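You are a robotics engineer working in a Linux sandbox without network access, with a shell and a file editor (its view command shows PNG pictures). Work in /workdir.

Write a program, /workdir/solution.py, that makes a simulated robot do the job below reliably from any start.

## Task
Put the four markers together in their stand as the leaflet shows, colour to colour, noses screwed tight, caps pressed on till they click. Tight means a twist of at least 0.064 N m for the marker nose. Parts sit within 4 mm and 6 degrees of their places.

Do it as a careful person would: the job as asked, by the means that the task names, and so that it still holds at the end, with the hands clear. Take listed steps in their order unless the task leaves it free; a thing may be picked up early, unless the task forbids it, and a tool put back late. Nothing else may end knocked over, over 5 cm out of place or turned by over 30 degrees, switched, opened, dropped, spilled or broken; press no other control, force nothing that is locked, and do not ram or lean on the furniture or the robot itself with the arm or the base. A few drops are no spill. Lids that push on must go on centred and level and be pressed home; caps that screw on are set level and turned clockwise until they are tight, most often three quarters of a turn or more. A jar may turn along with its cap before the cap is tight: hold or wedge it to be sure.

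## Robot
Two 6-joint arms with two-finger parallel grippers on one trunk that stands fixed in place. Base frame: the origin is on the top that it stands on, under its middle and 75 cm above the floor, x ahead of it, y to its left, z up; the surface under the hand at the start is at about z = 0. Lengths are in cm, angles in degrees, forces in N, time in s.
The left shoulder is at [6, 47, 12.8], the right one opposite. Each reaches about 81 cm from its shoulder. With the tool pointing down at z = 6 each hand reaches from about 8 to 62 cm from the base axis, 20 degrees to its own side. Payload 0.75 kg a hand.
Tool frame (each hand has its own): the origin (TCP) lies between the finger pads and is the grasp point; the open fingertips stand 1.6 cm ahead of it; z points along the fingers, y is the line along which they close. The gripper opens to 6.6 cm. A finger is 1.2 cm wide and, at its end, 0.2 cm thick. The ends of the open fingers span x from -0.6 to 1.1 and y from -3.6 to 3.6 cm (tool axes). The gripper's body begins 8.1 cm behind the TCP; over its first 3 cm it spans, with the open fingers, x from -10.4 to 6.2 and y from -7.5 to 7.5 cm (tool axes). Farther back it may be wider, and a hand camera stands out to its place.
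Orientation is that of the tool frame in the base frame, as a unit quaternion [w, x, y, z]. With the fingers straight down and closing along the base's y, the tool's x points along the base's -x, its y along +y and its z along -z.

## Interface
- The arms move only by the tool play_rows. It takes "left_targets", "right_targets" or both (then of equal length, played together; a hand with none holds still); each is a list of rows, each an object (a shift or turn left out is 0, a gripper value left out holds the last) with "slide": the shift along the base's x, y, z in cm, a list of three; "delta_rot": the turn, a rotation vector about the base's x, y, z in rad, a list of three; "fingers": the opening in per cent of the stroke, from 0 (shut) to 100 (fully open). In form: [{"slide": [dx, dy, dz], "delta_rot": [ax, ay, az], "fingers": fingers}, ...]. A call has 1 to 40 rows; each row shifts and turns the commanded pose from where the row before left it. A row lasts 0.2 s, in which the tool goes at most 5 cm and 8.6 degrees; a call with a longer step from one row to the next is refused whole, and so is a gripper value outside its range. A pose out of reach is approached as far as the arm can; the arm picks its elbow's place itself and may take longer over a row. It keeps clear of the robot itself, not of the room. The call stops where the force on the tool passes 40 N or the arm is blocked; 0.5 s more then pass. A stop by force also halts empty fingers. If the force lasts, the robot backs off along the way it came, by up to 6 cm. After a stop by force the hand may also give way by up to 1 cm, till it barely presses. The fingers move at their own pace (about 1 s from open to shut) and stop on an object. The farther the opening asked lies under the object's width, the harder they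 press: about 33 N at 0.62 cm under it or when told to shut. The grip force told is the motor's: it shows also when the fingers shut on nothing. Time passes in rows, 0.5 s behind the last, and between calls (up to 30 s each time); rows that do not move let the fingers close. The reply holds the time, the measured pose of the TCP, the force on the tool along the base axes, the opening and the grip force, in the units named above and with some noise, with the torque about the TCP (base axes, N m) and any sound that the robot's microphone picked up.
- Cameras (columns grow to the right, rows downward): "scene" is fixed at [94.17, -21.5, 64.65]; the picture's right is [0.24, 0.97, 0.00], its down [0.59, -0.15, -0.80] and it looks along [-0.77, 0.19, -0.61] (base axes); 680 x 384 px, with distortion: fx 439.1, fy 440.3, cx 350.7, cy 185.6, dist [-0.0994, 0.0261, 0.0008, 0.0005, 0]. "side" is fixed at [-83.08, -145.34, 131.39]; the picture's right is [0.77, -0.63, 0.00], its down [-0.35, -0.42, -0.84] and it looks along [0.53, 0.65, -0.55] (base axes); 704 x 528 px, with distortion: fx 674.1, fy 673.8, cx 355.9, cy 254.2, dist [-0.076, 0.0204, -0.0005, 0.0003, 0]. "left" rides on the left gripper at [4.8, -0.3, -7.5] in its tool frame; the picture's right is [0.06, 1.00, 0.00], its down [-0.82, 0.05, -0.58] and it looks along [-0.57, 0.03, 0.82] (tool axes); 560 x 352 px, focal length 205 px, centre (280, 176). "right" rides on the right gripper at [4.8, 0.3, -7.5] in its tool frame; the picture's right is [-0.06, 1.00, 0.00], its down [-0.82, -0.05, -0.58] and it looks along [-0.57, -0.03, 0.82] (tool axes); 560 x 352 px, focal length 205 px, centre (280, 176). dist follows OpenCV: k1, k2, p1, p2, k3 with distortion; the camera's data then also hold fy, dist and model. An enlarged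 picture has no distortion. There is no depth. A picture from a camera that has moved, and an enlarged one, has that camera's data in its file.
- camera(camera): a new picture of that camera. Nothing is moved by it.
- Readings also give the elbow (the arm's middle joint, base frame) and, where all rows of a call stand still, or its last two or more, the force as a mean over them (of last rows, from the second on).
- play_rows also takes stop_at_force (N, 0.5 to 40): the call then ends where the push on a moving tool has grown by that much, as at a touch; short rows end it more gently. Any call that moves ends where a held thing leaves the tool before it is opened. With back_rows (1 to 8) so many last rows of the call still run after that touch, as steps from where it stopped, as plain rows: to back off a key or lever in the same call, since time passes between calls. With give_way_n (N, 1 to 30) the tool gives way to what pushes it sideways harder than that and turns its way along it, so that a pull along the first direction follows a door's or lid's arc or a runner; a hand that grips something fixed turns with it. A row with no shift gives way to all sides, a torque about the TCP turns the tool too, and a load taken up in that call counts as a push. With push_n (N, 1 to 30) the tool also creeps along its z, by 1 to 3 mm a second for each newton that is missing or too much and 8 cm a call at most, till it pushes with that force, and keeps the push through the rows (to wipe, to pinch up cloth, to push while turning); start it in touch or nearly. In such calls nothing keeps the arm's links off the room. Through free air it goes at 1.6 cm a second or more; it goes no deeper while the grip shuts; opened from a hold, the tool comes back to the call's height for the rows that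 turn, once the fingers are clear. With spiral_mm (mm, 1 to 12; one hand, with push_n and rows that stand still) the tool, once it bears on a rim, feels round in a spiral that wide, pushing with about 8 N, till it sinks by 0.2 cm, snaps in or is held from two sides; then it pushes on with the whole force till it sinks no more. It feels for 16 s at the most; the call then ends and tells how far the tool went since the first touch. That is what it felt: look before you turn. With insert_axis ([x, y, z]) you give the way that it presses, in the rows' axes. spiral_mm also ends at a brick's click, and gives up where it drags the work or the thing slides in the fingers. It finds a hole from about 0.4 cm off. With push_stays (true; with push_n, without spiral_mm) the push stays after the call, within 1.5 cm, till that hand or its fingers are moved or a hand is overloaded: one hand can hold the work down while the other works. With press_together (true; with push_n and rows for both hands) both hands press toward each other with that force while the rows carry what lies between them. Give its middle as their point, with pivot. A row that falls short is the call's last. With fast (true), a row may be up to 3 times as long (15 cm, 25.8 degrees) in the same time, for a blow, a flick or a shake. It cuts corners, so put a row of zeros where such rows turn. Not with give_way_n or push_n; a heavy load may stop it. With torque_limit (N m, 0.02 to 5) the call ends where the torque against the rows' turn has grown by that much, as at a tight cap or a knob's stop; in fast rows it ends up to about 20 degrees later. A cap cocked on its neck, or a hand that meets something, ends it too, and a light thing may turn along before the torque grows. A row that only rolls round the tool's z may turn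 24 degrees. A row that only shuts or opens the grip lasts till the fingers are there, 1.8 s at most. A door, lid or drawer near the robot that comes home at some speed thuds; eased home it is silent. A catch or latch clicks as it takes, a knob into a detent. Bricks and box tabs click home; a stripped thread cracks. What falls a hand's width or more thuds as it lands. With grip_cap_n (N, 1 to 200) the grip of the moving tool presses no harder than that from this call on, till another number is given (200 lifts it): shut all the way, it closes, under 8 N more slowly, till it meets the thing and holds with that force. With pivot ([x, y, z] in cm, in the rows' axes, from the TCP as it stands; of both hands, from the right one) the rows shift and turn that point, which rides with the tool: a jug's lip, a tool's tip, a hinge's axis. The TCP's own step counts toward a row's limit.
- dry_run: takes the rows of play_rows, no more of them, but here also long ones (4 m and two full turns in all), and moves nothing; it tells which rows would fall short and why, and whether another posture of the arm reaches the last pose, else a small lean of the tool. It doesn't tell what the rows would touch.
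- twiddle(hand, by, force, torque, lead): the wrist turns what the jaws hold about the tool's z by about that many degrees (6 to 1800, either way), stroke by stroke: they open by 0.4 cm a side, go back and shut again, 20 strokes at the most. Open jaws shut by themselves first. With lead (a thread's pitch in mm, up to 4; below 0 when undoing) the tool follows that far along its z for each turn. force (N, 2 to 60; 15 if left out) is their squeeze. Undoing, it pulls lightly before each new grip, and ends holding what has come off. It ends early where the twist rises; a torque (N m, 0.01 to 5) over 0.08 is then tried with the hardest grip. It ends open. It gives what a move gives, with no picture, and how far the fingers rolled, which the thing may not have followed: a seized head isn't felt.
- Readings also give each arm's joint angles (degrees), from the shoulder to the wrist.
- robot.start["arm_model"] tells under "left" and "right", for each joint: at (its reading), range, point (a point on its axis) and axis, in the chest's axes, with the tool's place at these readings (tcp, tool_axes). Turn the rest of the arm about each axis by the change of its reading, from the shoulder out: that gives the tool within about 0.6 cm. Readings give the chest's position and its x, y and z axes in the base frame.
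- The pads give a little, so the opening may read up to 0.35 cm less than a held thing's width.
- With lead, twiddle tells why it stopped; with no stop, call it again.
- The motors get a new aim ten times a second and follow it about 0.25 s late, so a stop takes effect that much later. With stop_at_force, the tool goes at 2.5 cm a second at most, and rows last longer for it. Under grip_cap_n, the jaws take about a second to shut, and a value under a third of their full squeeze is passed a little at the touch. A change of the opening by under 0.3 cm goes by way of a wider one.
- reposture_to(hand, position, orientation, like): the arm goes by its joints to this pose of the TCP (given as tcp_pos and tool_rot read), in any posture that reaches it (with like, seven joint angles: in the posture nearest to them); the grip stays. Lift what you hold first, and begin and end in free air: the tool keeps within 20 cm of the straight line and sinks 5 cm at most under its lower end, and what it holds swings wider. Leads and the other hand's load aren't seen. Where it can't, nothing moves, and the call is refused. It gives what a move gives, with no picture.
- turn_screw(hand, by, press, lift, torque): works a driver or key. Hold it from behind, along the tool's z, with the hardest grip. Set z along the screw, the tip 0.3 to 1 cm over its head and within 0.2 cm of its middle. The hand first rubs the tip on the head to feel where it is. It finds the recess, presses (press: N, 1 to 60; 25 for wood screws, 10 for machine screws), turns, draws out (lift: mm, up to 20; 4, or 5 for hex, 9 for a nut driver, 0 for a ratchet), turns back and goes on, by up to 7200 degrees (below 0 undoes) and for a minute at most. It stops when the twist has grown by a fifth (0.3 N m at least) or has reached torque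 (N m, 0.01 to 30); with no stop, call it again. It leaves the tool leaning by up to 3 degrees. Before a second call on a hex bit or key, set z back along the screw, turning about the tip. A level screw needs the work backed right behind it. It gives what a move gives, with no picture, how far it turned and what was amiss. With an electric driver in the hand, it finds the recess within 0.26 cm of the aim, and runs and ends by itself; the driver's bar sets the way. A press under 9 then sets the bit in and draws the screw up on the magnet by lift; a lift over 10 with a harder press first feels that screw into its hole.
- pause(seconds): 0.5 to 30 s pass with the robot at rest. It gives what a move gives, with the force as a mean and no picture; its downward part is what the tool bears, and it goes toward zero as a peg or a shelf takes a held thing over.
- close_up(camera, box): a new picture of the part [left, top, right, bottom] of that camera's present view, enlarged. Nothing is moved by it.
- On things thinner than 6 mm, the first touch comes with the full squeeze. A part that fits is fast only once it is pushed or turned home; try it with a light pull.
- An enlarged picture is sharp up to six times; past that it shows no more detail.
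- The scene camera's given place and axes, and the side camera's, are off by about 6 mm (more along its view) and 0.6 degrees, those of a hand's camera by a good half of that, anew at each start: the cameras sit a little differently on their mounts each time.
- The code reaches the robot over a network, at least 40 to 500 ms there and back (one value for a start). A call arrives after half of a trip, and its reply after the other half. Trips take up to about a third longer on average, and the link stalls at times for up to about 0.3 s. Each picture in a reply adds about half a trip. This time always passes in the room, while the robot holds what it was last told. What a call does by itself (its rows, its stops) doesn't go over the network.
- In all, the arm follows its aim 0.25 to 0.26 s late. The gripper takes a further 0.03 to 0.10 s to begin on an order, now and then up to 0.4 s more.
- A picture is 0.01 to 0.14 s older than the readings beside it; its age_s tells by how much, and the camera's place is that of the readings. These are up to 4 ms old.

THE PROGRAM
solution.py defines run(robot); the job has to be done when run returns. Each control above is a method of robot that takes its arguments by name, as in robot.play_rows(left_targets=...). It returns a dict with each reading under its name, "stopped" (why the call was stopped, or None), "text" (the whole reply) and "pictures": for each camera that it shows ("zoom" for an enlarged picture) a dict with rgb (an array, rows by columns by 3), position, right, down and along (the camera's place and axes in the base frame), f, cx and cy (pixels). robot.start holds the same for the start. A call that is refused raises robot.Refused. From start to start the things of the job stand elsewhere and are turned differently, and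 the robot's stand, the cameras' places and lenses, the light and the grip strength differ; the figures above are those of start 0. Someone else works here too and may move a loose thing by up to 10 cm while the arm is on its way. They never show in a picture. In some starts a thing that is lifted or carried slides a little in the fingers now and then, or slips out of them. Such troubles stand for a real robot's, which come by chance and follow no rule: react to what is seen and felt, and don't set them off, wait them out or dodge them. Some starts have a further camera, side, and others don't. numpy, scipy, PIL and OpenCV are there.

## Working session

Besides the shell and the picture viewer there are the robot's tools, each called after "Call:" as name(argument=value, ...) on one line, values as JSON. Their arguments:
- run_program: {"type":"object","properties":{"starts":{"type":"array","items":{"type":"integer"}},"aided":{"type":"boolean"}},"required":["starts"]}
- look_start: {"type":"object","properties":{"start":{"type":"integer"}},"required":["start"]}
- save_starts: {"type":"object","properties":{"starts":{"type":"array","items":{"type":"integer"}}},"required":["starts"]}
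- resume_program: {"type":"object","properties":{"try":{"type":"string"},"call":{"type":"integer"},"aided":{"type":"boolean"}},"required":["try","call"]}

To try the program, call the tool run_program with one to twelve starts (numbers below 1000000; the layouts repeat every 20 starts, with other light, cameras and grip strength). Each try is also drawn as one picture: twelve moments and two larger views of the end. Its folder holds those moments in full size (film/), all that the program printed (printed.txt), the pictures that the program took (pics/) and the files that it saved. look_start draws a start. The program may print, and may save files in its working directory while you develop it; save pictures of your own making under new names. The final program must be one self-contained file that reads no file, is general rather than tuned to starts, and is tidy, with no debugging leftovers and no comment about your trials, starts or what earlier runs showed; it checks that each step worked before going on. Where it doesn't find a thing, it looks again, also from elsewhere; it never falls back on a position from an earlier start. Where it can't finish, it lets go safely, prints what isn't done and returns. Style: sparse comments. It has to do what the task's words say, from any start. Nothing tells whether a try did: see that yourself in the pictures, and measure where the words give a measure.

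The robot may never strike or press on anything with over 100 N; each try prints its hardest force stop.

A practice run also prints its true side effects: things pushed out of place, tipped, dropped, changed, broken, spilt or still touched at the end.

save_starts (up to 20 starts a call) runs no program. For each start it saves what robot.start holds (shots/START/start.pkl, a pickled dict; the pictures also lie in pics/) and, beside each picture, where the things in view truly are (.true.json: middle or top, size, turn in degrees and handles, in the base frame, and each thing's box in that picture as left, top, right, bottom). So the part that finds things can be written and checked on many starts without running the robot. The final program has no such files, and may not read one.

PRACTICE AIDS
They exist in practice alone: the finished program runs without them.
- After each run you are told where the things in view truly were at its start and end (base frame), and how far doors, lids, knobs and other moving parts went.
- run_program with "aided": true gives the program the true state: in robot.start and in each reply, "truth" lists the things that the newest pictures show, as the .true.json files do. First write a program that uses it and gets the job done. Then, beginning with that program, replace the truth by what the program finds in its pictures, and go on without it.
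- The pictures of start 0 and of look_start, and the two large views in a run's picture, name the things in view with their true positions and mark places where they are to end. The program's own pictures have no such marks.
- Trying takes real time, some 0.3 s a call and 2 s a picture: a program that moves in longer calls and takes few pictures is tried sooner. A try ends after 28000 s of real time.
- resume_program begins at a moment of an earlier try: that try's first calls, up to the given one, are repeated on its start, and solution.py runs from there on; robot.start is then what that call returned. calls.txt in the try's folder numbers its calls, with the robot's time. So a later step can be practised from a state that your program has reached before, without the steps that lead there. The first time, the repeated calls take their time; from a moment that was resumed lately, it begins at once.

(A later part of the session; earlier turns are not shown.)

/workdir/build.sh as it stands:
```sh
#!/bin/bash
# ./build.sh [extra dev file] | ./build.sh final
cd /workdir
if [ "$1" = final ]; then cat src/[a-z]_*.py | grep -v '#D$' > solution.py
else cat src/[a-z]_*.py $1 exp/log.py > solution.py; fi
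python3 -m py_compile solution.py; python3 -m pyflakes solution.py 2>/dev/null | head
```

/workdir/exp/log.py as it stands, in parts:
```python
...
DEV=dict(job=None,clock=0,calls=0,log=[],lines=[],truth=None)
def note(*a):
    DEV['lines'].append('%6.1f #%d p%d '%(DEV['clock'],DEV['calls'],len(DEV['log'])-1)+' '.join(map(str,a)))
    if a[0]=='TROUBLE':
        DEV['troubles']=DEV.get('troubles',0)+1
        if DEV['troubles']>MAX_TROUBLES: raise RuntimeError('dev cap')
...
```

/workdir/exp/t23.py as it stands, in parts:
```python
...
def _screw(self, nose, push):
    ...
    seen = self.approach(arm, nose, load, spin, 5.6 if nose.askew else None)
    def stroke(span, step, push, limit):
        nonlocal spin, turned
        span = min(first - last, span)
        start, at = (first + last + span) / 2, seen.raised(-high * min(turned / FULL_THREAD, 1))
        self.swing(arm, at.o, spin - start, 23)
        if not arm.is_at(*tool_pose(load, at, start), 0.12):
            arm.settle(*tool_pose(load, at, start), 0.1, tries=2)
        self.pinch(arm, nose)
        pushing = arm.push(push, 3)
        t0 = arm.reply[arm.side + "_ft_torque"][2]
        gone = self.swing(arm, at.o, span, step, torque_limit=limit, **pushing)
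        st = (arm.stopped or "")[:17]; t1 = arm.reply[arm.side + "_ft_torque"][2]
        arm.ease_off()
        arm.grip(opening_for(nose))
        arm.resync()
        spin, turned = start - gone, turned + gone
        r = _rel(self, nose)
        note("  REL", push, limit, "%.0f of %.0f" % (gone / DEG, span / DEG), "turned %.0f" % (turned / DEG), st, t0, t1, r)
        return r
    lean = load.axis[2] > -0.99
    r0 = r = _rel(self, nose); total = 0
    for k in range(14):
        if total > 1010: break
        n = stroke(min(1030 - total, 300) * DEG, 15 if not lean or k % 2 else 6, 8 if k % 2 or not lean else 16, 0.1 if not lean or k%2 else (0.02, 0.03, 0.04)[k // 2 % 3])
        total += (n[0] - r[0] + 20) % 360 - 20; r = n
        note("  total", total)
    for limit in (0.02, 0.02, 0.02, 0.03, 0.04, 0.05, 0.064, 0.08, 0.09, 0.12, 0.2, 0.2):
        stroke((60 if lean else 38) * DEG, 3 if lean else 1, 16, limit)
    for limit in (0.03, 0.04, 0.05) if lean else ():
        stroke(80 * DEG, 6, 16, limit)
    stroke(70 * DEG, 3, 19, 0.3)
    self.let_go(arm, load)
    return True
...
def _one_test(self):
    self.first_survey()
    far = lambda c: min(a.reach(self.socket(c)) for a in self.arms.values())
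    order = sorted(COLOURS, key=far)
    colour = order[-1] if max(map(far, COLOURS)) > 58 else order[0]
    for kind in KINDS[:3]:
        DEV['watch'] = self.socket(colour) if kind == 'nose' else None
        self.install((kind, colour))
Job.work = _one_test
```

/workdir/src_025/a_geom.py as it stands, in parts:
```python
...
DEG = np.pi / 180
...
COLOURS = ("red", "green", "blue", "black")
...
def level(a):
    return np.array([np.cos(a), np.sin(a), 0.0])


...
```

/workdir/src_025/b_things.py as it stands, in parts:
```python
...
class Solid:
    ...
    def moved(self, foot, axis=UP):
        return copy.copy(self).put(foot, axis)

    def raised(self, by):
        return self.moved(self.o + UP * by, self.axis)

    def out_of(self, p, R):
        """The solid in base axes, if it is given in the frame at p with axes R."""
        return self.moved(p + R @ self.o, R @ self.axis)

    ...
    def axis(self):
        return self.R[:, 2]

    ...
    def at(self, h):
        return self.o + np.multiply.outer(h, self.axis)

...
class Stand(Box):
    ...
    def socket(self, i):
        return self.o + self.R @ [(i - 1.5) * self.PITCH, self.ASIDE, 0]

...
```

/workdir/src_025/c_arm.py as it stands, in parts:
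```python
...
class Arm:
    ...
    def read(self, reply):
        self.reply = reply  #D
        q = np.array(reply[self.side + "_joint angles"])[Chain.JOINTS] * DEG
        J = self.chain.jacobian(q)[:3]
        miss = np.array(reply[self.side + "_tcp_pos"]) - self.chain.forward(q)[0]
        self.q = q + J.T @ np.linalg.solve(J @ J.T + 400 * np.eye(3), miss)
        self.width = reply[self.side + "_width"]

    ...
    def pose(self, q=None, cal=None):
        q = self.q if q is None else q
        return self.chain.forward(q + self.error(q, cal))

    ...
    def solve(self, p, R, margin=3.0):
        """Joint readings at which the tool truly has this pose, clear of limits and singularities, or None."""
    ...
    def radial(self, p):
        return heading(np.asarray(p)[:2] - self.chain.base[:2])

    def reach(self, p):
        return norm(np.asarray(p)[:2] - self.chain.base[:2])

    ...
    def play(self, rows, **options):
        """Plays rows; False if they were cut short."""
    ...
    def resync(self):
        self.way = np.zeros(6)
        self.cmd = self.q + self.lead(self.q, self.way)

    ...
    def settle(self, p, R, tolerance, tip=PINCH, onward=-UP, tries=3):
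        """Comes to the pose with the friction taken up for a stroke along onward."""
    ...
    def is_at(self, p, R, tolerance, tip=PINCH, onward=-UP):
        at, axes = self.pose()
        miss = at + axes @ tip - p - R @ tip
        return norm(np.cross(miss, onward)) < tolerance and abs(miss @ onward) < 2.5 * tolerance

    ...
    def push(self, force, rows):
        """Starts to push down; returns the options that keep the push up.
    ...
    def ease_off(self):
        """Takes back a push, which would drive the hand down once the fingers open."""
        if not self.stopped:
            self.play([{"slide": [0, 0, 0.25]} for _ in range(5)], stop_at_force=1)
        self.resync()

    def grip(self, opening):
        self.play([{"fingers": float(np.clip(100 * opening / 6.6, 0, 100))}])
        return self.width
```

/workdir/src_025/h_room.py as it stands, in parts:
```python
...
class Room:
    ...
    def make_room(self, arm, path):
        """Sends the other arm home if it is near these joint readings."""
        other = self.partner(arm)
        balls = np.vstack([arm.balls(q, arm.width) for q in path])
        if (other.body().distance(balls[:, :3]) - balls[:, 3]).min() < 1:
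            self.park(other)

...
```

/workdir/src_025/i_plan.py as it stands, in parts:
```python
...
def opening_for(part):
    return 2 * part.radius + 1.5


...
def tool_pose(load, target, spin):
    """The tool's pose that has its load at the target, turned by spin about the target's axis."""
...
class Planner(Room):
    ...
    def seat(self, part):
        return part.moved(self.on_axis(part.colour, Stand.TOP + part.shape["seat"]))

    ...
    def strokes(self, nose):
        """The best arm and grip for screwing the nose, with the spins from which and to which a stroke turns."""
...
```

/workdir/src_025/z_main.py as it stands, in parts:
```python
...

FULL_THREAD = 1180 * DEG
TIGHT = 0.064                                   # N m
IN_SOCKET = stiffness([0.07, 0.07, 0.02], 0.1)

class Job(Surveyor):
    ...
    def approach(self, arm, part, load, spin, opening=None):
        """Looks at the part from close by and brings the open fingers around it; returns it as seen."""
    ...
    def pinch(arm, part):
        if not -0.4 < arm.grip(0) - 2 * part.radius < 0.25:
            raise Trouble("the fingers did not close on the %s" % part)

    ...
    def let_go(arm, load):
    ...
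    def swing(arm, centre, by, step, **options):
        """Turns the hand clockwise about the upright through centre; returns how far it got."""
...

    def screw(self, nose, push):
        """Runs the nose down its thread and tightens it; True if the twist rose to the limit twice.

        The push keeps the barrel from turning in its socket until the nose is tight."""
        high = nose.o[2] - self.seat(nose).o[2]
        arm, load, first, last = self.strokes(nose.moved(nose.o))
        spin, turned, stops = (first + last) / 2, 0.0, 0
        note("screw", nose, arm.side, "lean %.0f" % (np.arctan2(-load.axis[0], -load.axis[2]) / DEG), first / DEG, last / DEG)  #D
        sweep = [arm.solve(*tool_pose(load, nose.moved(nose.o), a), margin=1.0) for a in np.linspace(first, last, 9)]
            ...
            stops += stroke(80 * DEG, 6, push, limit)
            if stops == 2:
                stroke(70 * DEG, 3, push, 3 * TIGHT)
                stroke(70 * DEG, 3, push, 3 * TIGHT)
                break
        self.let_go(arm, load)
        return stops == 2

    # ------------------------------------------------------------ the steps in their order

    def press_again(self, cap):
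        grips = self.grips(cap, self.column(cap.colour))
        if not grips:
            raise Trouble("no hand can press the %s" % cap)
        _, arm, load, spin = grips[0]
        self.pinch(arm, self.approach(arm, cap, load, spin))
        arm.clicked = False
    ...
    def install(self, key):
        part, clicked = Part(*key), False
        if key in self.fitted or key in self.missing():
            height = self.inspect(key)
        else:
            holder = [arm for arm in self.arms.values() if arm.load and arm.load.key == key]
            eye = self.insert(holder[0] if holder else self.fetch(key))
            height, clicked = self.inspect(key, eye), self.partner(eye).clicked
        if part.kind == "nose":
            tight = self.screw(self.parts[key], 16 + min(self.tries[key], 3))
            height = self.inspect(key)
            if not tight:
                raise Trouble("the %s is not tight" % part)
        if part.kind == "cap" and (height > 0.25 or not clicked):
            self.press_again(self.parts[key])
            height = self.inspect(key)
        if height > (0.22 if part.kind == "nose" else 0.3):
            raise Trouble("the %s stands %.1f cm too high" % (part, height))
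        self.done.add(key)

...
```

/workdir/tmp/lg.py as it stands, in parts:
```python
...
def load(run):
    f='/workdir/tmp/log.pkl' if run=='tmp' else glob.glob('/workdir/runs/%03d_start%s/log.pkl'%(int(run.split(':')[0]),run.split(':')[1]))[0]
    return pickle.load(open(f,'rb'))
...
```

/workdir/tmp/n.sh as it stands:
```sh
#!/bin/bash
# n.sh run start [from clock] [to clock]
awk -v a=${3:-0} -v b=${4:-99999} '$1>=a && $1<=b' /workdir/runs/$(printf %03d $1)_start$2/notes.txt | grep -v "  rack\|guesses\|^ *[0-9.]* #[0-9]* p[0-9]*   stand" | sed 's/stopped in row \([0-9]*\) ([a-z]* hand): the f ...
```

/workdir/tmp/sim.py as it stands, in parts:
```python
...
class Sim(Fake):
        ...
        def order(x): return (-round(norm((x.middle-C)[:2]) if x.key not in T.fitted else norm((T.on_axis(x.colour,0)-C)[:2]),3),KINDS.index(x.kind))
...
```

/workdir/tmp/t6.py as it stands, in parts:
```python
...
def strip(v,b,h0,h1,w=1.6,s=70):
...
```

```bash
cd /workdir
python3 - <<'E'
s=open('/workdir/exp/t23.py').read()
s=s.replace("def stroke(span, step, push, limit):","def stroke(span, step, push, limit, wedge=0):")
s=s.replace("""        pushing = arm.push(push, 3)
        t0 =""","""        pushing = arm.push(push, 3)
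        if wedge:
            along = self.stand.R[:, 0] * np.sign(self.stand.R[:, 0] @ level(arm.radial(nose.o)))
            arm.play([{"slide": (along * wedge / 3).tolist()} for _ in range(3)], **pushing)
        t0 =""")
s=s.replace("""        arm.ease_off()
""","""        off = (load.out_of(*arm.pose()).o - at.o) @ self.stand.R, np.array(arm.reply[arm.side + "_force"]) @ self.stand.R
        arm.ease_off()
""")
s=s.replace("""note("  REL", push, limit,""","""note("  REL", push, limit, "w", wedge,""").replace("st, t0, t1, r)","st, t0, t1, r, *off, [t['centre'][:2] + [t['yaw']] for t in DEV['log'][-1]['truth'] if t['name'] == 'marker stand'])")
a=s.index("    lean = load.axis[2]");b=s.index("    self.let_go(arm, load)")
s=s[:a]+'''    note("REL along", self.stand.R[:, 0] @ level(arm.radial(nose.o)), arm.reach(nose.o))
    while turned < 1100 * DEG:
        stroke(max(1120 * DEG - turned, 60 * DEG), 15, 8, 0.1)
    for wedge in (0, 0.5, 1.0, 1.5, 2.0):
        for limit in (0.1, 0.14, 0.2) if wedge else (0.2,):
            stroke(40 * DEG, 2, 12, limit, wedge)
    stroke(40 * DEG, 2, 12, 0.35, 2.0)
'''+s[b:]
s=s.replace("        DEV['watch'] = self.socket(colour) if kind == 'nose' else None\n","")
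s=s.replace("colour = order[-1] if max(map(far, COLOURS)) > 58 else order[0]","colour = order[-1]")
open('/workdir/exp/t24.py','w').write(s)
E
./build.sh exp/t24.py
```

```text
(no output)
```

Call:
run_program(starts=[412,416,419,404,418,413], aided=true)

```text
start 412: the program ran to its end; ended at 451 s after 308 calls; force stops 0; side effects: none; picture: runs/027_start412/film.png
truly, at the start (base frame, cm): marker stand middle [32.7, 7.6, 1.9], turned 101.0 degrees; marker barrel middle [41.3, 34.1, 5.6], turned -90.0 degrees; ink cartridge middle [35.5, 27.0, 6.1], turned -90.0 degrees; marker barrel middle [29.7, 34.0, 5.6], turned -90.0 degrees; ink cartridge middle [47.1, 27.1, 6.1], turned -90.0 degrees; marker barrel middle [47.1, 34.1, 5.6], turned -90.0 degrees; ink cartridge middle [29.7, 27.0, 6.1], turned -90.0 degrees; marker barrel middle [35.5, 34.0, 5.6], turned -90.0 degrees; ink cartridge middle [41.3, 27.1, 6.1], turned -90.0 degrees; marker nose middle [49.4, 0.7, 3.0], turned 114.0 degrees; nib cap middle [52.2, -30.4, 2.0], turned -172.0 degrees; marker nose middle [18.5, 1.0, 3.0], turned 77.0 degrees; nib cap middle [48.9, -25.6, 2.0], turned 98.0 degrees; marker nose middle [43.0, -0.4, 3.0], turned 114.0 degrees; nib cap middle [22.9, -20.9, 2.0], turned -81.0 degrees; marker nose middle [34.1, -33.5, 3.0], turned -78.0 degrees
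truly, at the end (base frame, cm): marker stand middle [32.7, 7.6, 1.9], turned 101.0 degrees; marker barrel middle [34.0, -2.2, 5.5], turned 6.0 degrees; ink cartridge middle [34.0, -2.3, 6.4], turned -105.0 degrees; marker barrel middle [29.7, 34.0, 5.6], turned -90.0 degrees; ink cartridge middle [47.1, 27.1, 6.1], turned -90.0 degrees; marker barrel middle [47.1, 34.1, 5.6], turned -90.0 degrees; ink cartridge middle [29.7, 27.0, 6.1], turned -90.0 degrees; marker barrel middle [35.5, 34.0, 5.6], turned -90.0 degrees; ink cartridge middle [41.3, 27.1, 6.1], turned -90.0 degrees; marker nose middle [34.0, -2.2, 12.4], turned -106.0 degrees; nib cap middle [52.2, -30.4, 2.0], turned -172.0 degrees; marker nose middle [18.5, 1.0, 3.0], turned 77.0 degrees; nib cap middle [48.9, -25.6, 2.0], turned 98.0 degrees; marker nose middle [43.0, -0.4, 3.0], turned 114.0 degrees; nib cap middle [22.9, -20.9, 2.0], turned -81.0 degrees; marker nose middle [34.1, -33.5, 3.0], turned -78.0 degrees
not done: red barrel, green barrel, blue barrel, red cartridge, green cartridge, blue cartridge, red nose, green nose, blue nose, red cap, green cap, blue cap, black cap
clock 451 cpu 32 real 592 pics 61

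start 416: the program ran to its end; ended at 730 s after 389 calls; force stops 0; side effects: none; picture: runs/027_start416/film.png
truly, at the start (base frame, cm): marker stand middle [23.2, 6.7, 1.9], turned 16.0 degrees; marker barrel middle [31.9, 29.0, 5.6], turned -90.0 degrees; ink cartridge middle [26.1, 22.0, 6.1], turned -90.0 degrees; marker barrel middle [20.3, 29.0, 5.6], turned -90.0 degrees; ink cartridge middle [37.7, 22.0, 6.1], turned -90.0 degrees; marker barrel middle [37.7, 29.0, 5.6], turned -90.0 degrees; ink cartridge middle [20.3, 22.0, 6.1], turned -90.0 degrees; marker barrel middle [26.1, 29.0, 5.6], turned -90.0 degrees; ink cartridge middle [31.9, 22.0, 6.1], turned -90.0 degrees; marker nose middle [23.6, -25.6, 3.8], turned -62.0 degrees; nib cap middle [32.6, -7.3, 2.0], turned -14.0 degrees; marker nose middle [19.5, -10.5, 3.0], turned -46.0 degrees; nib cap middle [34.0, -24.8, 2.8], turned 46.0 degrees; marker nose middle [35.9, -32.4, 3.0], turned -120.0 degrees; nib cap middle [28.9, -16.1, 2.8], turned -159.0 degrees; marker nose middle [46.7, -25.4, 3.0], turned 132.0 degrees
truly, at the end (base frame, cm): marker stand middle [23.2, 6.7, 1.9], turned 16.0 degrees; marker barrel middle [31.9, 29.0, 5.6], turned -90.0 degrees; ink cartridge middle [26.1, 22.0, 6.1], turned -90.0 degrees; marker barrel middle [20.3, 29.0, 5.6], turned -90.0 degrees; ink cartridge middle [37.7, 22.0, 6.1], turned -90.0 degrees; marker barrel middle [37.7, 29.0, 5.6], turned -90.0 degrees; ink cartridge middle [20.3, 22.0, 6.1], turned -90.0 degrees; marker barrel middle [32.5, 10.0, 5.5], turned 123.0 degrees; ink cartridge middle [32.5, 10.0, 6.4], turned -12.0 degrees; marker nose middle [23.6, -25.6, 3.8], turned -62.0 degrees;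 nib cap middle [32.6, -7.3, 2.0], turned -14.0 degrees; marker nose middle [19.5, -10.5, 3.0], turned -46.0 degrees; nib cap middle [34.0, -24.8, 2.8], turned 46.0 degrees; marker nose middle [35.9, -32.4, 3.0], turned -120.0 degrees; nib cap middle [28.9, -16.1, 2.8], turned -159.0 degrees; marker nose middle [32.5, 10.0, 12.4], turned -2.0 degrees
not done: red barrel, blue barrel, black barrel, red cartridge, blue cartridge, black cartridge, red nose, blue nose, black nose, red cap, green cap, blue cap, black cap
clock 730 cpu 46 real 893 pics 99

start 419: the program ran to its end; ended at 518 s after 302 calls; force stops 0; side effects: none; picture: runs/027_start419/film.png
truly, at the start (base frame, cm): marker stand middle [24.5, 1.4, 1.9], turned -95.0 degrees; marker barrel middle [32.4, 28.8, 5.6], turned -91.0 degrees; ink cartridge middle [26.4, 22.0, 6.1], turned -91.0 degrees; marker barrel middle [20.8, 29.1, 5.6], turned -91.0 degrees; ink cartridge middle [38.0, 21.7, 6.1], turned -91.0 degrees; marker barrel middle [38.2, 28.7, 5.6], turned -91.0 degrees; ink cartridge middle [20.6, 22.1, 6.1], turned -91.0 degrees; marker barrel middle [26.6, 29.0, 5.6], turned -91.0 degrees; ink cartridge middle [32.2, 21.8, 6.1], turned -91.0 degrees; marker nose middle [29.5, -40.6, 3.0], turned -80.0 degrees; nib cap middle [15.8, -9.9, 2.0], turned 93.0 degrees; marker nose middle [33.5, -32.9, 3.0], turned 166.0 degrees; nib cap middle [39.9, 9.7, 2.0], turned -175.0 degrees; marker nose middle [33.5, -1.5, 3.0], turned 71.0 degrees; nib cap middle [36.5, 14.6, 2.0], turned 164.0 degrees; marker nose middle [14.7, 7.9, 3.0], turned 3.0 degrees
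truly, at the end (base frame, cm): marker stand middle [24.6, 0.8, 1.9], turned -95.0 degrees; marker barrel middle [32.4, 28.8, 5.6], turned -91.0 degrees; ink cartridge middle [26.4, 22.0, 6.1], turned -91.0 degrees; marker barrel middle [20.8, 29.1, 5.6], turned -91.0 degrees; ink cartridge middle [38.0, 21.7, 6.1], turned -91.0 degrees; marker barrel middle [24.9, -2.5, 5.5], turned 67.0 degrees; ink cartridge middle [24.9, -2.5, 6.4], turned 69.0 degrees; marker barrel middle [26.6, 29.0, 5.6], turned -91.0 degrees; ink cartridge middle [32.2, 21.8, 6.1], turned -91.0 degrees; marker nose middle [29.5, -40.6, 3.0], turned -80.0 degrees; nib cap middle [15.8, -9.9, 2.0], turned 93.0 degrees; marker nose middle [33.5, -32.9, 3.0], turned 166.0 degrees; nib cap middle [39.9, 9.7, 2.0], turned -175.0 degrees; marker nose middle [24.9, -2.5, 12.4], turned 112.0 degrees; nib cap middle [36.5, 14.6, 2.0], turned 164.0 degrees; marker nose middle [14.7, 7.9, 3.0], turned 3.0 degrees
not done: red barrel, green barrel, black barrel, red cartridge, green cartridge, black cartridge, red nose, green nose, black nose, red cap, green cap, blue cap, black cap
clock 518 cpu 32 real 656 pics 61

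start 404: the program ran to its end; ended at 692 s after 355 calls; force stops 0; side effects: none; picture: runs/027_start404/film.png
truly, at the start (base frame, cm): marker stand middle [35.4, 0.3, 1.9], turned 0.0 degrees; marker barrel middle [41.0, 34.1, 5.6], turned -89.0 degrees; ink cartridge middle [35.3, 27.0, 6.1], turned -89.0 degrees; marker barrel middle [29.4, 34.0, 5.6], turned -89.0 degrees; ink cartridge middle [46.9, 27.1, 6.1], turned -89.0 degrees; marker barrel middle [46.8, 34.1, 5.6], turned -89.0 degrees; ink cartridge middle [29.5, 27.0, 6.1], turned -89.0 degrees; marker barrel middle [35.2, 34.0, 5.6], turned -89.0 degrees; ink cartridge middle [41.1, 27.1, 6.1], turned -89.0 degrees; marker nose middle [38.5, -33.7, 3.0], turned 175.0 degrees; nib cap middle [38.7, -8.2, 2.0], turned -170.0 degrees; marker nose middle [46.1, 13.2, 3.0], turned 52.0 degrees; nib cap middle [31.8, -21.8, 2.8], turned -104.0 degrees; marker nose middle [18.0, -19.0, 1.1], turned 46.0 degrees; nib cap middle [46.5, -32.7, 2.0], turned -171.0 degrees; marker nose middle [29.5, -8.2, 3.0], turned 165.0 degrees
truly, at the end (base frame, cm): marker stand middle [36.4, 1.6, 1.9], turned -9.0 degrees; marker barrel middle [41.0, 34.1, 5.6], turned -89.0 degrees; ink cartridge middle [35.3, 27.0, 6.1], turned -89.0 degrees; marker barrel middle [29.4, 34.0, 5.6], turned -89.0 degrees; ink cartridge middle [46.9, 27.1, 6.1], turned -89.0 degrees; marker barrel middle [46.8, 34.1, 5.6], turned -89.0 degrees; ink cartridge middle [29.5, 27.0, 6.1], turned -89.0 degrees; marker barrel middle [46.3, 0.7, 5.5], turned -81.0 degrees; ink cartridge middle [46.3, 0.7, 6.4], turned -176.0 degrees; marker nose middle [38.5, -33.7, 3.0], turned 175.0 degrees; nib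 cap middle [38.7, -8.2, 2.0], turned -170.0 degrees; marker nose middle [46.1, 13.2, 3.0], turned 52.0 degrees; nib cap middle [31.8, -21.8, 2.8], turned -104.0 degrees; marker nose middle [18.0, -19.0, 1.1], turned 46.0 degrees; nib cap middle [46.5, -32.7, 2.0], turned -171.0 degrees; marker nose middle [46.3, 0.7, 12.4], turned -82.0 degrees
stopped: the fingers did not close on the green nose
not done: red barrel, blue barrel, black barrel, red cartridge, blue cartridge, black cartridge, red nose, green nose, blue nose, black nose, red cap, green cap, blue cap, black cap
clock 692 cpu 33 real 839 pics 65

start 418: the program ran to its end; ended at 589 s after 328 calls; force stops 0; side effects: none; picture: runs/027_start418/film.png
truly, at the start (base frame, cm): marker stand middle [26.1, 1.4, 1.9], turned -174.0 degrees; marker barrel middle [31.9, 29.0, 5.6], turned -90.0 degrees; ink cartridge middle [26.1, 22.0, 6.1], turned -90.0 degrees; marker barrel middle [20.3, 29.0, 5.6], turned -90.0 degrees; ink cartridge middle [37.7, 22.0, 6.1], turned -90.0 degrees; marker barrel middle [37.7, 29.0, 5.6], turned -90.0 degrees; ink cartridge middle [20.3, 22.0, 6.1], turned -90.0 degrees; marker barrel middle [26.1, 29.0, 5.6], turned -90.0 degrees; ink cartridge middle [31.9, 22.0, 6.1], turned -90.0 degrees; marker nose middle [13.3, -20.7, 3.0], turned -175.0 degrees; nib cap middle [35.8, -23.1, 2.8], turned -19.0 degrees; marker nose middle [38.9, -16.1, 3.8], turned -112.0 degrees; nib cap middle [20.4, -15.4, 2.8], turned -25.0 degrees; marker nose middle [38.4, 12.3, 3.0], turned 14.0 degrees; nib cap middle [18.6, -31.0, 1.1], turned -178.0 degrees; marker nose middle [30.2, -10.1, 3.0], turned 56.0 degrees
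truly, at the end (base frame, cm): marker stand middle [26.2, 1.5, 1.9], turned -176.0 degrees; marker barrel middle [36.1, 1.7, 5.5], turned -15.0 degrees; ink cartridge middle [36.1, 1.7, 6.4], turned 0.0 degrees; marker barrel middle [20.3, 29.0, 5.6], turned -90.0 degrees; ink cartridge middle [37.7, 22.0, 6.1], turned -90.0 degrees; marker barrel middle [37.7, 29.0, 5.6], turned -90.0 degrees; ink cartridge middle [20.3, 22.0, 6.1], turned -90.0 degrees; marker barrel middle [26.1, 29.0, 5.6], turned -90.0 degrees; ink cartridge middle [31.9, 22.0, 6.1], turned -90.0 degrees; marker nose middle [36.1, 1.7, 12.4], turned 36.0 degrees; nib cap middle [35.8, -23.1, 2.8], turned -19.0 degrees; marker nose middle [38.9, -16.1, 3.8], turned -112.0 degrees; nib cap middle [20.4, -15.4, 2.8], turned -25.0 degrees; marker nose middle [38.4, 12.3, 3.0], turned 14.0 degrees; nib cap middle [18.6, -31.0, 1.1], turned -178.0 degrees; marker nose middle [30.2, -10.1, 3.0], turned 56.0 degrees
not done: red barrel, green barrel, blue barrel, red cartridge, green cartridge, blue cartridge, red nose, green nose, blue nose, red cap, green cap, blue cap, black cap
clock 589 cpu 33 real 737 pics 64

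start 413: the program ran to its end; ended at 639 s after 333 calls; force stops 0; side effects: none; picture: runs/027_start413/film.png
truly, at the start (base frame, cm): marker stand middle [15.6, 12.4, 1.9], turned 10.0 degrees; marker barrel middle [31.9, 34.0, 5.6], turned -90.0 degrees; ink cartridge middle [26.1, 27.0, 6.1], turned -90.0 degrees; marker barrel middle [20.3, 34.0, 5.6], turned -90.0 degrees; ink cartridge middle [37.7, 27.0, 6.1], turned -90.0 degrees; marker barrel middle [37.7, 34.0, 5.6], turned -90.0 degrees; ink cartridge middle [20.3, 27.0, 6.1], turned -90.0 degrees; marker barrel middle [26.1, 34.0, 5.6], turned -90.0 degrees; ink cartridge middle [31.9, 27.0, 6.1], turned -90.0 degrees; marker nose middle [15.7, -28.8, 3.0], turned -53.0 degrees; nib cap middle [31.2, -31.1, 2.0], turned -126.0 degrees; marker nose middle [35.1, -18.6, 3.8], turned 150.0 degrees; nib cap middle [35.1, -4.4, 2.0], turned 23.0 degrees; marker nose middle [44.3, -18.7, 3.0], turned -17.0 degrees; nib cap middle [12.6, -0.5, 2.0], turned -174.0 degrees; marker nose middle [28.7, -2.9, 3.0], turned 142.0 degrees
truly, at the end (base frame, cm): marker stand middle [15.6, 12.4, 1.9], turned 10.0 degrees; marker barrel middle [31.9, 34.0, 5.6], turned -90.0 degrees; ink cartridge middle [26.1, 27.0, 6.1], turned -90.0 degrees; marker barrel middle [20.3, 34.0, 5.6], turned -90.0 degrees; ink cartridge middle [37.7, 27.0, 6.1], turned -90.0 degrees; marker barrel middle [37.7, 34.0, 5.6], turned -90.0 degrees; ink cartridge middle [20.3, 27.0, 6.1], turned -90.0 degrees; marker barrel middle [25.1, 14.8, 5.5], turned -152.0 degrees; ink cartridge middle [25.1, 14.7, 6.4], turned 95.0 degrees; marker nose middle [15.7, -28.8, 3.0], turned -53.0 degrees;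 nib cap middle [31.2, -31.1, 2.0], turned -126.0 degrees; marker nose middle [35.1, -18.6, 3.8], turned 150.0 degrees; nib cap middle [35.1, -4.4, 2.0], turned 23.0 degrees; marker nose middle [44.3, -18.7, 3.0], turned -17.0 degrees; nib cap middle [12.6, -0.5, 2.0], turned -174.0 degrees; marker nose middle [25.1, 14.8, 12.4], turned 139.0 degrees
not done: red barrel, blue barrel, black barrel, red cartridge, blue cartridge, black cartridge, red nose, blue nose, black nose, red cap, green cap, blue cap, black cap
clock 639 cpu 33 real 787 pics 65
```

```bash
cd /workdir; for s in 412 416 419 413 418 404; do echo == $s $(grep -h " screw " runs/027_start$s/notes.txt | cut -c18-) $(grep -c crack runs/027_start$s/notes.txt); grep "REL" runs/027_start$s/notes.txt | grep -v "REL 8" | sed 's/^.*REL//; s/  */ /g; s/stopped in row/S/; s/turned [0-9]* //; s/, 12.4)/)/' | python3 -c "
import sys,re
for l in sys.stdin:
    l=re.sub(r'\[\s*(\S+) (\S+) (\S+?)\s*\] \[\s*(\S+) (\S+) (\S+?)\s*\]',lambda m:'off %.1f %.1f F %.0f %.0f %.0f'%tuple(float(m[k]) for k in (1,2,4,5,6)),l);print(l.strip().replace(' of 40','')[:120])"; done
```

```text
== 412 crew black nose right lean 0 208.57950264375305 -91.42049735624697 0
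first (112.0, -132.0, 13.0)
along 0.7351710107503427 52.46113588318246
12 0.2 w 0 39 -0.02 0.04 (99.0, 137.0) off 0.0 -0.1 F -2 1 12 [[32.7, 7.6, 101.0]]
12 0.1 w 0.5 23 S 14 -0.02 -0.02 (102.0, 119.0) off 0.4 -0.4 F 1 -1 4 [[32.7, 7.6, 101.0]]
12 0.14 w 0.5 40 0.02 0.13 (104.0, 79.0) off 0.3 -0.4 F -3 -0 14 [[32.7, 7.6, 101.0]]
12 0.2 w 0.5 39 0.01 0.11 (106.0, 38.0) off 0.1 -0.4 F -0 -2 16 [[32.7, 7.6, 101.0]]
12 0.1 w 1.0 8 S 6 0.02 -0.06 (109.0, 36.0) off 0.5 -0.5 F -1 0 6 [[32.7, 7.6, 101.0]]
12 0.14 w 1.0 11 S 8 -0.01 -0.06 (112.0, 37.0) off 0.4 -0.4 F -0 -0 4 [[32.7, 7.6, 101.0]]
12 0.2 w 1.0 39 0.01 0.17 (112.0, 6.0) off 0.5 -0.7 F -4 -0 15 [[32.7, 7.6, 101.0]]
12 0.1 w 1.5 1 S 3 0.06 0.0 (112.0, 11.0) off 0.8 -0.4 F -3 2 4 [[32.7, 7.6, 101.0]]
12 0.14 w 1.5 2 S 3 0.06 -0.02 (112.0, 11.0) off 0.7 -0.4 F -1 -1 6 [[32.7, 7.6, 101.0]]
12 0.2 w 1.5 3 S 4 -0.03 -0.01 (112.0, 11.0) off 0.6 -0.4 F -6 6 -4 [[32.7, 7.6, 101.0]]
12 0.1 w 2.0 1 S 3 0.07 0.0 (112.0, 11.0) off 0.8 -0.5 F -2 3 4 [[32.7, 7.6, 101.0]]
12 0.14 w 2.0 1 S 3 0.05 0.02 (112.0, 11.0) off 0.8 -0.5 F -3 2 3 [[32.7, 7.6, 101.0]]
12 0.2 w 2.0 3 S 4 0.07 -0.05 (112.0, 11.0) off 0.8 -0.6 F -5 4 2 [[32.7, 7.6, 101.0]]
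12 0.35 w 2.0 9 S 8 0.09 -0.07 (112.0, 6.0) off 0.8 -0.7 F -3 2 4 [[32.7, 7.6, 101.0]]
== 416 crew green nose left lean 0 96.55646145461138 -203.44353854538863 0
first (124.0, -166.0, 13.0)
along 0.3591321109990596 46.206267156204454
12 0.2 w 0 39 -0.02 0.05 (111.0, 98.0) off 0.1 -0.2 F 1 -2 12 [[23.2, 6.7, 16.0]]
12 0.1 w 0.5 39 -0.02 0.07 (112.0, 64.0) off 0.1 -0.4 F -1 -0 13 [[23.2, 6.7, 16.0]]
12 0.14 w 0.5 39 0.0 0.05 (112.0, 31.0) off 0.1 -0.2 F -2 -0 13 [[23.2, 6.7, 16.0]]
12 0.2 w 0.5 39 -0.04 0.07 (113.0, 2.0) off 0.1 -0.4 F -0 -2 16 [[23.2, 6.7, 16.0]]
12 0.1 w 1.0 39 -0.02 0.09 (115.0, -31.0) off 0.2 -0.5 F -3 -2 14 [[23.2, 6.7, 16.0]]
12 0.14 w 1.0 39 -0.03 0.09 (116.0, -67.0) off 0.1 -0.5 F -3 0 14 [[23.2, 6.7, 16.0]]
12 0.2 w 1.0 39 -0.02 0.07 (122.0, -96.0) off 0.2 -0.4 F -2 -2 16 [[23.2, 6.7, 16.0]]
12 0.1 w 1.5 16 S 11 0.06 -0.04 (122.0, -108.0) off 0.5 -0.6 F -1 2 2 [[23.2, 6.7, 16.0]]
12 0.14 w 1.5 39 -0.02 0.11 (122.0, -134.0) off 0.3 -0.6 F -3 -2 16 [[23.2, 6.7, 16.0]]
12 0.2 w 1.5 39 0.0 0.14 (124.0, -166.0) off 0.3 -0.7 F -3 -2 13 [[23.2, 6.7, 16.0]]
12 0.1 w 2.0 10 S 7 0.04 0.01 (125.0, -173.0) off 0.5 -0.6 F -1 2 2 [[23.2, 6.7, 16.0]]
12 0.14 w 2.0 12 S 8 -0.04 -0.07 (124.0, -176.0) off 0.6 -0.6 F -2 3 2 [[23.2, 6.7, 16.0]]
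12 0.2 w 2.0 39 0.02 0.15 (124.0, 158.0) off 0.4 -0.8 F -6 -1 14 [[23.2, 6.7, 16.0]]
12 0.35 w 2.0 39 0.05 0.14 (125.0, 123.0) off 0.5 -0.6 F -7 3 13 [[23.2, 6.7, 16.0]]
== 419 crew blue nose left lean 0 80.78386174137728 -219.21613825862272 0
first (315.0, -93.0, 13.0)
along 0.8960703618174959 52.558167151368835
12 0.2 w 0 39 0.0 0.03 (302.0, 176.0) off 0.2 -0.0 F 2 -0 13 [[24.5, 1.4, -95.0]]
12 0.1 w 0.5 17 S 12 -0.03 -0.02 (307.0, 169.0) off 0.6 0.2 F 1 1 6 [[24.5, 1.4, -95.0]]
12 0.14 w 0.5 39 0.03 0.07 (307.0, 131.0) off 0.6 0.0 F -5 -3 10 [[24.5, 1.4, -95.0]]
12 0.2 w 0.5 39 -0.01 0.14 (308.0, 94.0) off 0.5 0.0 F 0 -0 14 [[24.5, 1.4, -95.0]]
12 0.1 w 1.0 10 S 7 0.04 0.03 (315.0, 91.0) off 0.5 0.3 F 0 -1 6 [[24.5, 1.4, -95.0]]
12 0.14 w 1.0 2 S 3 -0.01 -0.1 (315.0, 87.0) off 0.6 0.5 F 1 2 7 [[24.5, 1.4, -95.0]]
12 0.2 w 1.0 4 S 4 -0.01 -0.02 (315.0, 84.0) off 0.6 0.5 F -0 -0 6 [[24.5, 1.4, -95.0]]
12 0.1 w 1.5 2 S 3 -0.08 -0.11 (315.0, 85.0) off 0.6 0.6 F -2 -0 7 [[24.5, 1.4, -95.0]]
12 0.14 w 1.5 2 S 4 -0.1 -0.04 (315.0, 85.0) off 0.7 0.6 F -2 -0 6 [[24.5, 1.4, -95.0]]
12 0.2 w 1.5 6 S 5 -0.08 -0.02 (315.0, 82.0) off 0.7 0.6 F -2 -1 6 [[24.5, 1.4, -95.0]]
12 0.1 w 2.0 2 S 4 -0.09 -0.09 (315.0, 84.0) off 0.9 0.6 F -2 -0 7 [[24.5, 1.1, -95.0]]
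12 0.14 w 2.0 4 S 4 -0.02 -0.01 (315.0, 84.0) off 0.8 0.6 F -2 -1 8 [[24.5, 1.1, -95.0]]
12 0.2 w 2.0 6 S 6 -0.05 0.07 (315.0, 83.0) off 1.1 0.7 F -3 -2 5 [[24.6, 1.0, -95.0]]
12 0.35 w 2.0 26 S 16 -0.02 0.01 (315.0, 67.0) off 1.3 0.5 F -1 0 6 [[24.6, 0.8, -95.0]]
== 413 crew green nose left lean 0 91.65198079861426 -208.34801920138574 0
first (69.0, -148.0, 13.0)
along 0.3663507759330065 37.6224010694941
12 0.2 w 0 39 0.02 0.03 (55.0, 120.0) off 0.1 -0.2 F 1 -1 12 [[15.6, 12.4, 10.0]]
12 0.1 w 0.5 36 S 21 -0.04 -0.04 (59.0, 90.0) off 0.1 -0.4 F -1 -1 4 [[15.6, 12.4, 10.0]]
12 0.14 w 0.5 39 -0.03 0.08 (59.0, 52.0) off 0.2 -0.4 F -3 1 13 [[15.6, 12.4, 10.0]]
12 0.2 w 0.5 39 0.01 0.1 (59.0, 15.0) off 0.1 -0.3 F -2 2 13 [[15.6, 12.4, 10.0]]
12 0.1 w 1.0 26 S 16 0.0 -0.02 (61.0, -4.0) off 0.4 -0.4 F 0 0 5 [[15.6, 12.4, 10.0]]
12 0.14 w 1.0 39 0.01 0.1 (62.0, -47.0) off 0.3 -0.3 F -3 2 15 [[15.6, 12.4, 10.0]]
12 0.2 w 1.0 39 -0.03 0.09 (65.0, -85.0) off 0.3 -0.3 F -4 2 14 [[15.6, 12.4, 10.0]]
12 0.1 w 1.5 3 S 3 -0.03 -0.01 (65.0, -85.0) off 0.6 -0.3 F -1 1 5 [[15.6, 12.4, 10.0]]
12 0.14 w 1.5 9 S 7 -0.02 -0.03 (69.0, -88.0) off 0.6 -0.4 F 0 -1 5 [[15.6, 12.4, 10.0]]
12 0.2 w 1.5 38 -0.04 0.14 (68.0, -118.0) off 0.6 -0.6 F -5 2 14 [[15.6, 12.4, 10.0]]
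12 0.1 w 2.0 1 S 3 -0.05 -0.02 (68.0, -116.0) off 0.8 -0.5 F 0 1 6 [[15.6, 12.4, 10.0]]
12 0.14 w 2.0 2 S 3 -0.01 -0.09 (69.0, -116.0) off 0.9 -0.6 F -1 1 6 [[15.6, 12.4, 10.0]]
12 0.2 w 2.0 4 S 4 0.01 -0.01 (68.0, -116.0) off 0.9 -0.6 F -1 1 5 [[15.6, 12.4, 10.0]]
12 0.35 w 2.0 38 -0.03 0.21 (69.0, -152.0) off 0.7 -0.6 F -6 2 15 [[15.6, 12.4, 10.0]]
== 418 crew black nose left lean 12 23.66452571064434 -136.33547428935566 0
first (310.0, -121.0, 13.0)
along -0.4678665164316304 54.3302858132443
12 0.2 w 0 39 0.0 0.07 (302.0, 152.0) off -0.1 0.3 F 1 -2 16 [[26.1, 1.4, -174.0]]
12 0.1 w 0.5 39 0.03 0.16 (310.0, 122.0) off -0.2 0.4 F 3 -6 16 [[26.1, 1.4, -174.0]]
12 0.14 w 0.5 39 0.01 0.08 (310.0, 87.0) off -0.2 0.5 F 4 -4 15 [[26.1, 1.4, -174.0]]
12 0.2 w 0.5 39 0.06 0.14 (310.0, 51.0) off -0.2 0.4 F 3 -4 15 [[26.1, 1.4, -174.0]]
12 0.1 w 1.0 3 S 3 -0.02 -0.02 (309.0, 50.0) off -0.5 0.3 F 1 -2 2 [[26.1, 1.4, -174.0]]
12 0.14 w 1.0 8 S 6 -0.03 -0.05 (309.0, 45.0) off -0.6 0.6 F 2 -2 2 [[26.1, 1.4, -174.0]]
12 0.2 w 1.0 38 -0.03 0.14 (310.0, 17.0) off -0.5 0.7 F 3 -5 16 [[26.1, 1.4, -174.0]]
12 0.1 w 1.5 2 S 3 -0.06 -0.09 (310.0, 17.0) off -0.6 0.4 F 2 -3 1 [[26.1, 1.4, -174.0]]
12 0.14 w 1.5 3 S 4 -0.01 -0.03 (310.0, 17.0) off -0.7 0.5 F 1 0 3 [[26.1, 1.4, -174.0]]
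12 0.2 w 1.5 4 S 4 0.0 -0.04 (309.0, 16.0) off -0.7 0.6 F 1 -1 2 [[26.1, 1.4, -174.0]]
12 0.1 w 2.0 2 S 3 -0.02 -0.07 (309.0, 16.0) off -0.7 0.7 F 1 -2 3 [[26.1, 1.4, -174.0]]
12 0.14 w 2.0 2 S 3 -0.01 -0.07 (309.0, 18.0) off -0.7 0.6 F 1 -1 5 [[26.1, 1.4, -174.0]]
12 0.2 w 2.0 3 S 3 -0.02 -0.04 (310.0, 18.0) off -0.7 0.6 F 2 -2 3 [[26.1, 1.4, -174.0]]
12 0.35 w 2.0 39 -0.02 0.27 (309.0, -15.0) off -0.8 1.4 F 6 -6 14 [[26.2, 1.5, -176.0]]
== 404 crew green nose left lean 36 10.604310734994078 -109.39568926500591 0
first (1.0, -150.0, 13.0)
along 0.6543200302644149 60.782113618809596
12 0.2 w 0 39 0.07 0.05 (351.0, 101.0) off 0.1 -0.3 F -4 4 15 [[35.4, 0.3, 0.0]]
12 0.1 w 0.5 39 0.07 0.12 (358.0, 72.0) off 0.3 -0.7 F -3 4 14 [[35.4, 0.3, 0.0]]
12 0.14 w 0.5 39 0.06 0.13 (1.0, 38.0) off 0.4 -0.7 F -4 3 14 [[35.4, 0.3, 0.0]]
12 0.2 w 0.5 39 0.06 0.13 (1.0, 1.0) off 0.3 -0.7 F -4 4 16 [[35.4, 0.3, 0.0]]
12 0.1 w 1.0 3 S 3 -0.08 -0.08 (1.0, 1.0) off 0.5 -0.5 F -2 2 -1 [[35.4, 0.3, 0.0]]
12 0.14 w 1.0 28 S 18 -0.04 -0.06 (1.0, -18.0) off 0.8 -0.8 F -1 2 5 [[35.4, 0.2, 0.0]]
12 0.2 w 1.0 38 0.06 0.21 (1.0, -62.0) off 0.7 -0.8 F -7 7 15 [[35.4, 0.2, 0.0]]
12 0.1 w 1.5 2 S 3 -0.02 -0.18 (0.0, -66.0) off 0.9 -0.6 F -1 2 3 [[35.6, 0.7, -3.0]]
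12 0.14 w 1.5 9 S 5 0.03 -0.03 (1.0, -75.0) off 1.1 -0.7 F -4 3 5 [[36.0, 1.3, -6.0]]
12 0.2 w 1.5 14 S 9 -0.08 -0.07 (1.0, -82.0) off 1.0 -0.6 F -3 3 3 [[36.2, 1.4, -8.0]]
12 0.1 w 2.0 17 S 10 -0.02 -0.05 (1.0, -83.0) off 1.6 -1.1 F -5 4 5 [[36.4, 1.6, -9.0]]
```

```bash
cd /workdir; python3 - <<'E'
p='src/z_main.py';s=open(p).read()
a=s.index("    def screw(self, nose, push):");b=s.index("    # ------------------------------------------------------------ the steps in their order")
new='''    def screw(self, nose):
        """Runs the nose down its thread and tightens it; True if the twist rose to TIGHT twice.

        The barrel would turn along, so it is pushed down and wedged sideways in its socket, harder from stroke to stroke."""
        high = nose.o[2] - self.seat(nose).o[2]
        thread = min(high / LEAD + 1.2, TURNS + 0.3) * 2 * np.pi
        arm, load, first, last = self.strokes(nose.moved(nose.o))
        spin, turned = (first + last) / 2, 0.0
        along = self.stand.R[:, 0] * np.copysign(1, self.stand.R[:, 0] @ level(arm.radial(nose.o)))
        note("screw", nose, arm.side, "lean %.0f" % (np.arctan2(-load.axis[0], -load.axis[2]) / DEG), first / DEG, last / DEG)  #D
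        sweep = [arm.solve(*tool_pose(load, nose.moved(nose.o), a), margin=1.0) for a in np.linspace(first, last, 9)]
        self.make_room(arm, [q for q in sweep if q is not None])
        seen = self.approach(arm, nose, load, spin, 5.6 if nose.askew else None)
        if nose.askew:
            self.pinch(arm, nose)
            arm.grip(opening_for(nose))

        def stroke(span, step, push, wedge=0.0):
            nonlocal spin, turned
            span = min(first - last, span)
            start, at = (first + last + span) / 2, seen.raised(-high * min(turned / thread, 1))
            self.swing(arm, at.o, spin - start, 23)
            if not arm.is_at(*tool_pose(load, at, start), 0.12):
                arm.settle(*tool_pose(load, at, start), 0.1, tries=2)
            self.pinch(arm, nose)
            pushing = arm.push(push, 3)
            if wedge:
                arm.play([{"slide": (along * wedge / 3).tolist()} for _ in range(3)], **pushing)
                arm.resync()
            gone = self.swing(arm, at.o, span, step, torque_limit=TIGHT, **pushing)
            on_collar = load.out_of(*arm.pose()).o[2] > at.o[2] - 1.3
            stopped = "torque" in (arm.stopped or "") and span - gone > 1.5 * step * DEG and on_collar
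            note("  stroke", push, "%.1f" % wedge, "%.0f of %.0f" % (gone / DEG, span / DEG), stopped, "w %.2f" % arm.width, load.out_of(*arm.pose()).o - at.o, arm.reply[arm.side + "_force"], arm.reply.get(arm.side + "_ft_torque"), (arm.stopped or "")[:60])  #D
            arm.ease_off()
            a = load.out_of(*arm.pose()).o - at.o  #D
            arm.grip(opening_for(nose))
            if abs((load.out_of(*arm.pose()).o - at.o - a)[2]) > 0.4: note("   PLUNGE", a, load.out_of(*arm.pose()).o - at.o)  #D
            arm.resync()
            spin, turned = start - gone, turned + max(gone, 20 * DEG)
            return stopped

        stops = 0
        while turned < thread and stops < 2:
            stops += stroke(max(thread + 20 * DEG - turned, 120 * DEG), 15, 8)
        stops, wedge = 0, 0.5
        while wedge < 2.4 and stops < 2:
            if stroke(45 * DEG, 2, 14, wedge):
                stops += 1
            else:
                wedge += 0.3
        self.let_go(arm, load)
        return stops == 2

'''
s=s[:a]+new+s[b:]
s=s.replace('''FULL_THREAD = 1180 * DEG
TIGHT = 0.064                                   # N m
''','''TURNS, LEAD = 3, 0.2                            # the nose's thread
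TIGHT = 0.14                                    # N m as felt: the 0.064 asked for, and a margin for the noise in it
''')
s=s.replace("self.screw(self.parts[key], 16 + min(self.tries[key], 3))","self.screw(self.parts[key])")
open(p,'w').write(s)
E
grep -n "FULL_THREAD" src/* tmp/sim.py; grep -h "slid \[ 0.1  -0.03  1.17\|slid \[ 0.2  -0.06 -0.77" -l runs/025_*/notes.txt; tmp/n.sh 25 416 0 330 | grep -v "over\|enter\|sink\|let go" | cut -c1-210 | head -30
```

```text
runs/025_start409/notes.txt
 69.5 #41 p18 calibration [ 2.3 1.5 0.8 1.2 1.6 1.7 54.6 27.6 20.5 8.2 10.4] [25.71 7.41 3.7 ]
 137.4 #80 p37 calibration [ 3.2 1.8 0.9 1.7 1.8 2.1 54.8 21.3 22.2 8.7 9.9] [25.45 7.22 3.7 ]
 204.4 #119 p56 calibration [1.3 1.2 0.9 1.4 1.6 1.5 1.7 1.5 3.8 1.1 1.2 1.3] [24. 6.7 3.7]
 204.4 #120 p57 stand [24. 6.7 3.7] 15.589673260194733 0.9872340425531915
 204.4 #120 p57 stock [46.31 0.49 0.7 ] [array([30. , 25.6, 0. ]), array([ 29.6, -21.6, 0. ])] [] []
 204.4 #120 p57 pick green barrel [27.1 29.1 5.55] left lean 0 spin 30
 222.8 #122 p58 sight green barrel [-0.14 -0.01 -0.01] [-0. -0.01 1. ] share 0.92 agree 1.00 [0.92 0.91 0.92 0.92 0.92]
 227.7 #124 p58 at grip [ 0.06 0.04 -0.02]
 230.6 #126 p58 insert green barrel [33.37 9.94 3.7 ] spin 225
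 243.7 #131 p60 align [0.88 0.99] agree 0.95 slid [ 0.07 -0.08 0.11] tilt [ 0.19 -0.92] miss [-0.1 0.14 2.92] tool [-0.06 -0.02 0.06]
 247.2 #134 p62 align [0.86 0.93] agree 0.95 slid [-0.01 0. -0.03] tilt [0.19 0.11] miss [-0. 0.02 1.58] tool [-0.07 -0.04 0.04]
 269.7 #152 p64 align [0.83 0.96] agree 0.95 slid [-0.01 0.02 0.03] tilt [-0.3 0.16] miss [ 0.06 -0.04 1.42] tool [-0.02 -0.02 0.07]
 281.8 #160 p65 inspect green barrel [-0.1 0.05 -0.01] [-0.12 -0.01] merit 0.81 agree 0.91
 281.8 #160 p65 pick blue barrel [38.7 29.1 5.55] left lean 0 spin 45
 290.3 #162 p66 sight blue barrel [-0.14 -0.11 -0.01] [-0. 0. 1.] share 0.92 agree 1.00 [0.92 0.73 0.62 0.92 0.92]
 295.1 #164 p66 at grip [ 0.04 0.03 -0.03]
 298.0 #166 p66 insert blue barrel [27.08 8.25 3.7 ] spin 255
 308.2 #171 p68 align [0.86 0.91] agree 0.97 slid [ 0.06 -0.03 0.08] tilt [ 0.08 -0.4 ] miss [0.02 0.23 7.56] tool [-0.06 0.05 0.01]
 312.0 #174 p70 align [0.88 0.93] agree 0.97 slid [ 0.01 0. -0. ] tilt [-0.04 0.17] miss [0.02 0.03 1.53] tool [-0.06 -0.04 0.02]
 324.7 #183 p71 inspect blue barrel [-0.08 0.06 -0.03] [-0.31 0.75] merit 0.93 agree 0.92
 324.7 #183 p71 pick red barrel [21.3 29.1 5.55] left lean 0 spin 15
```

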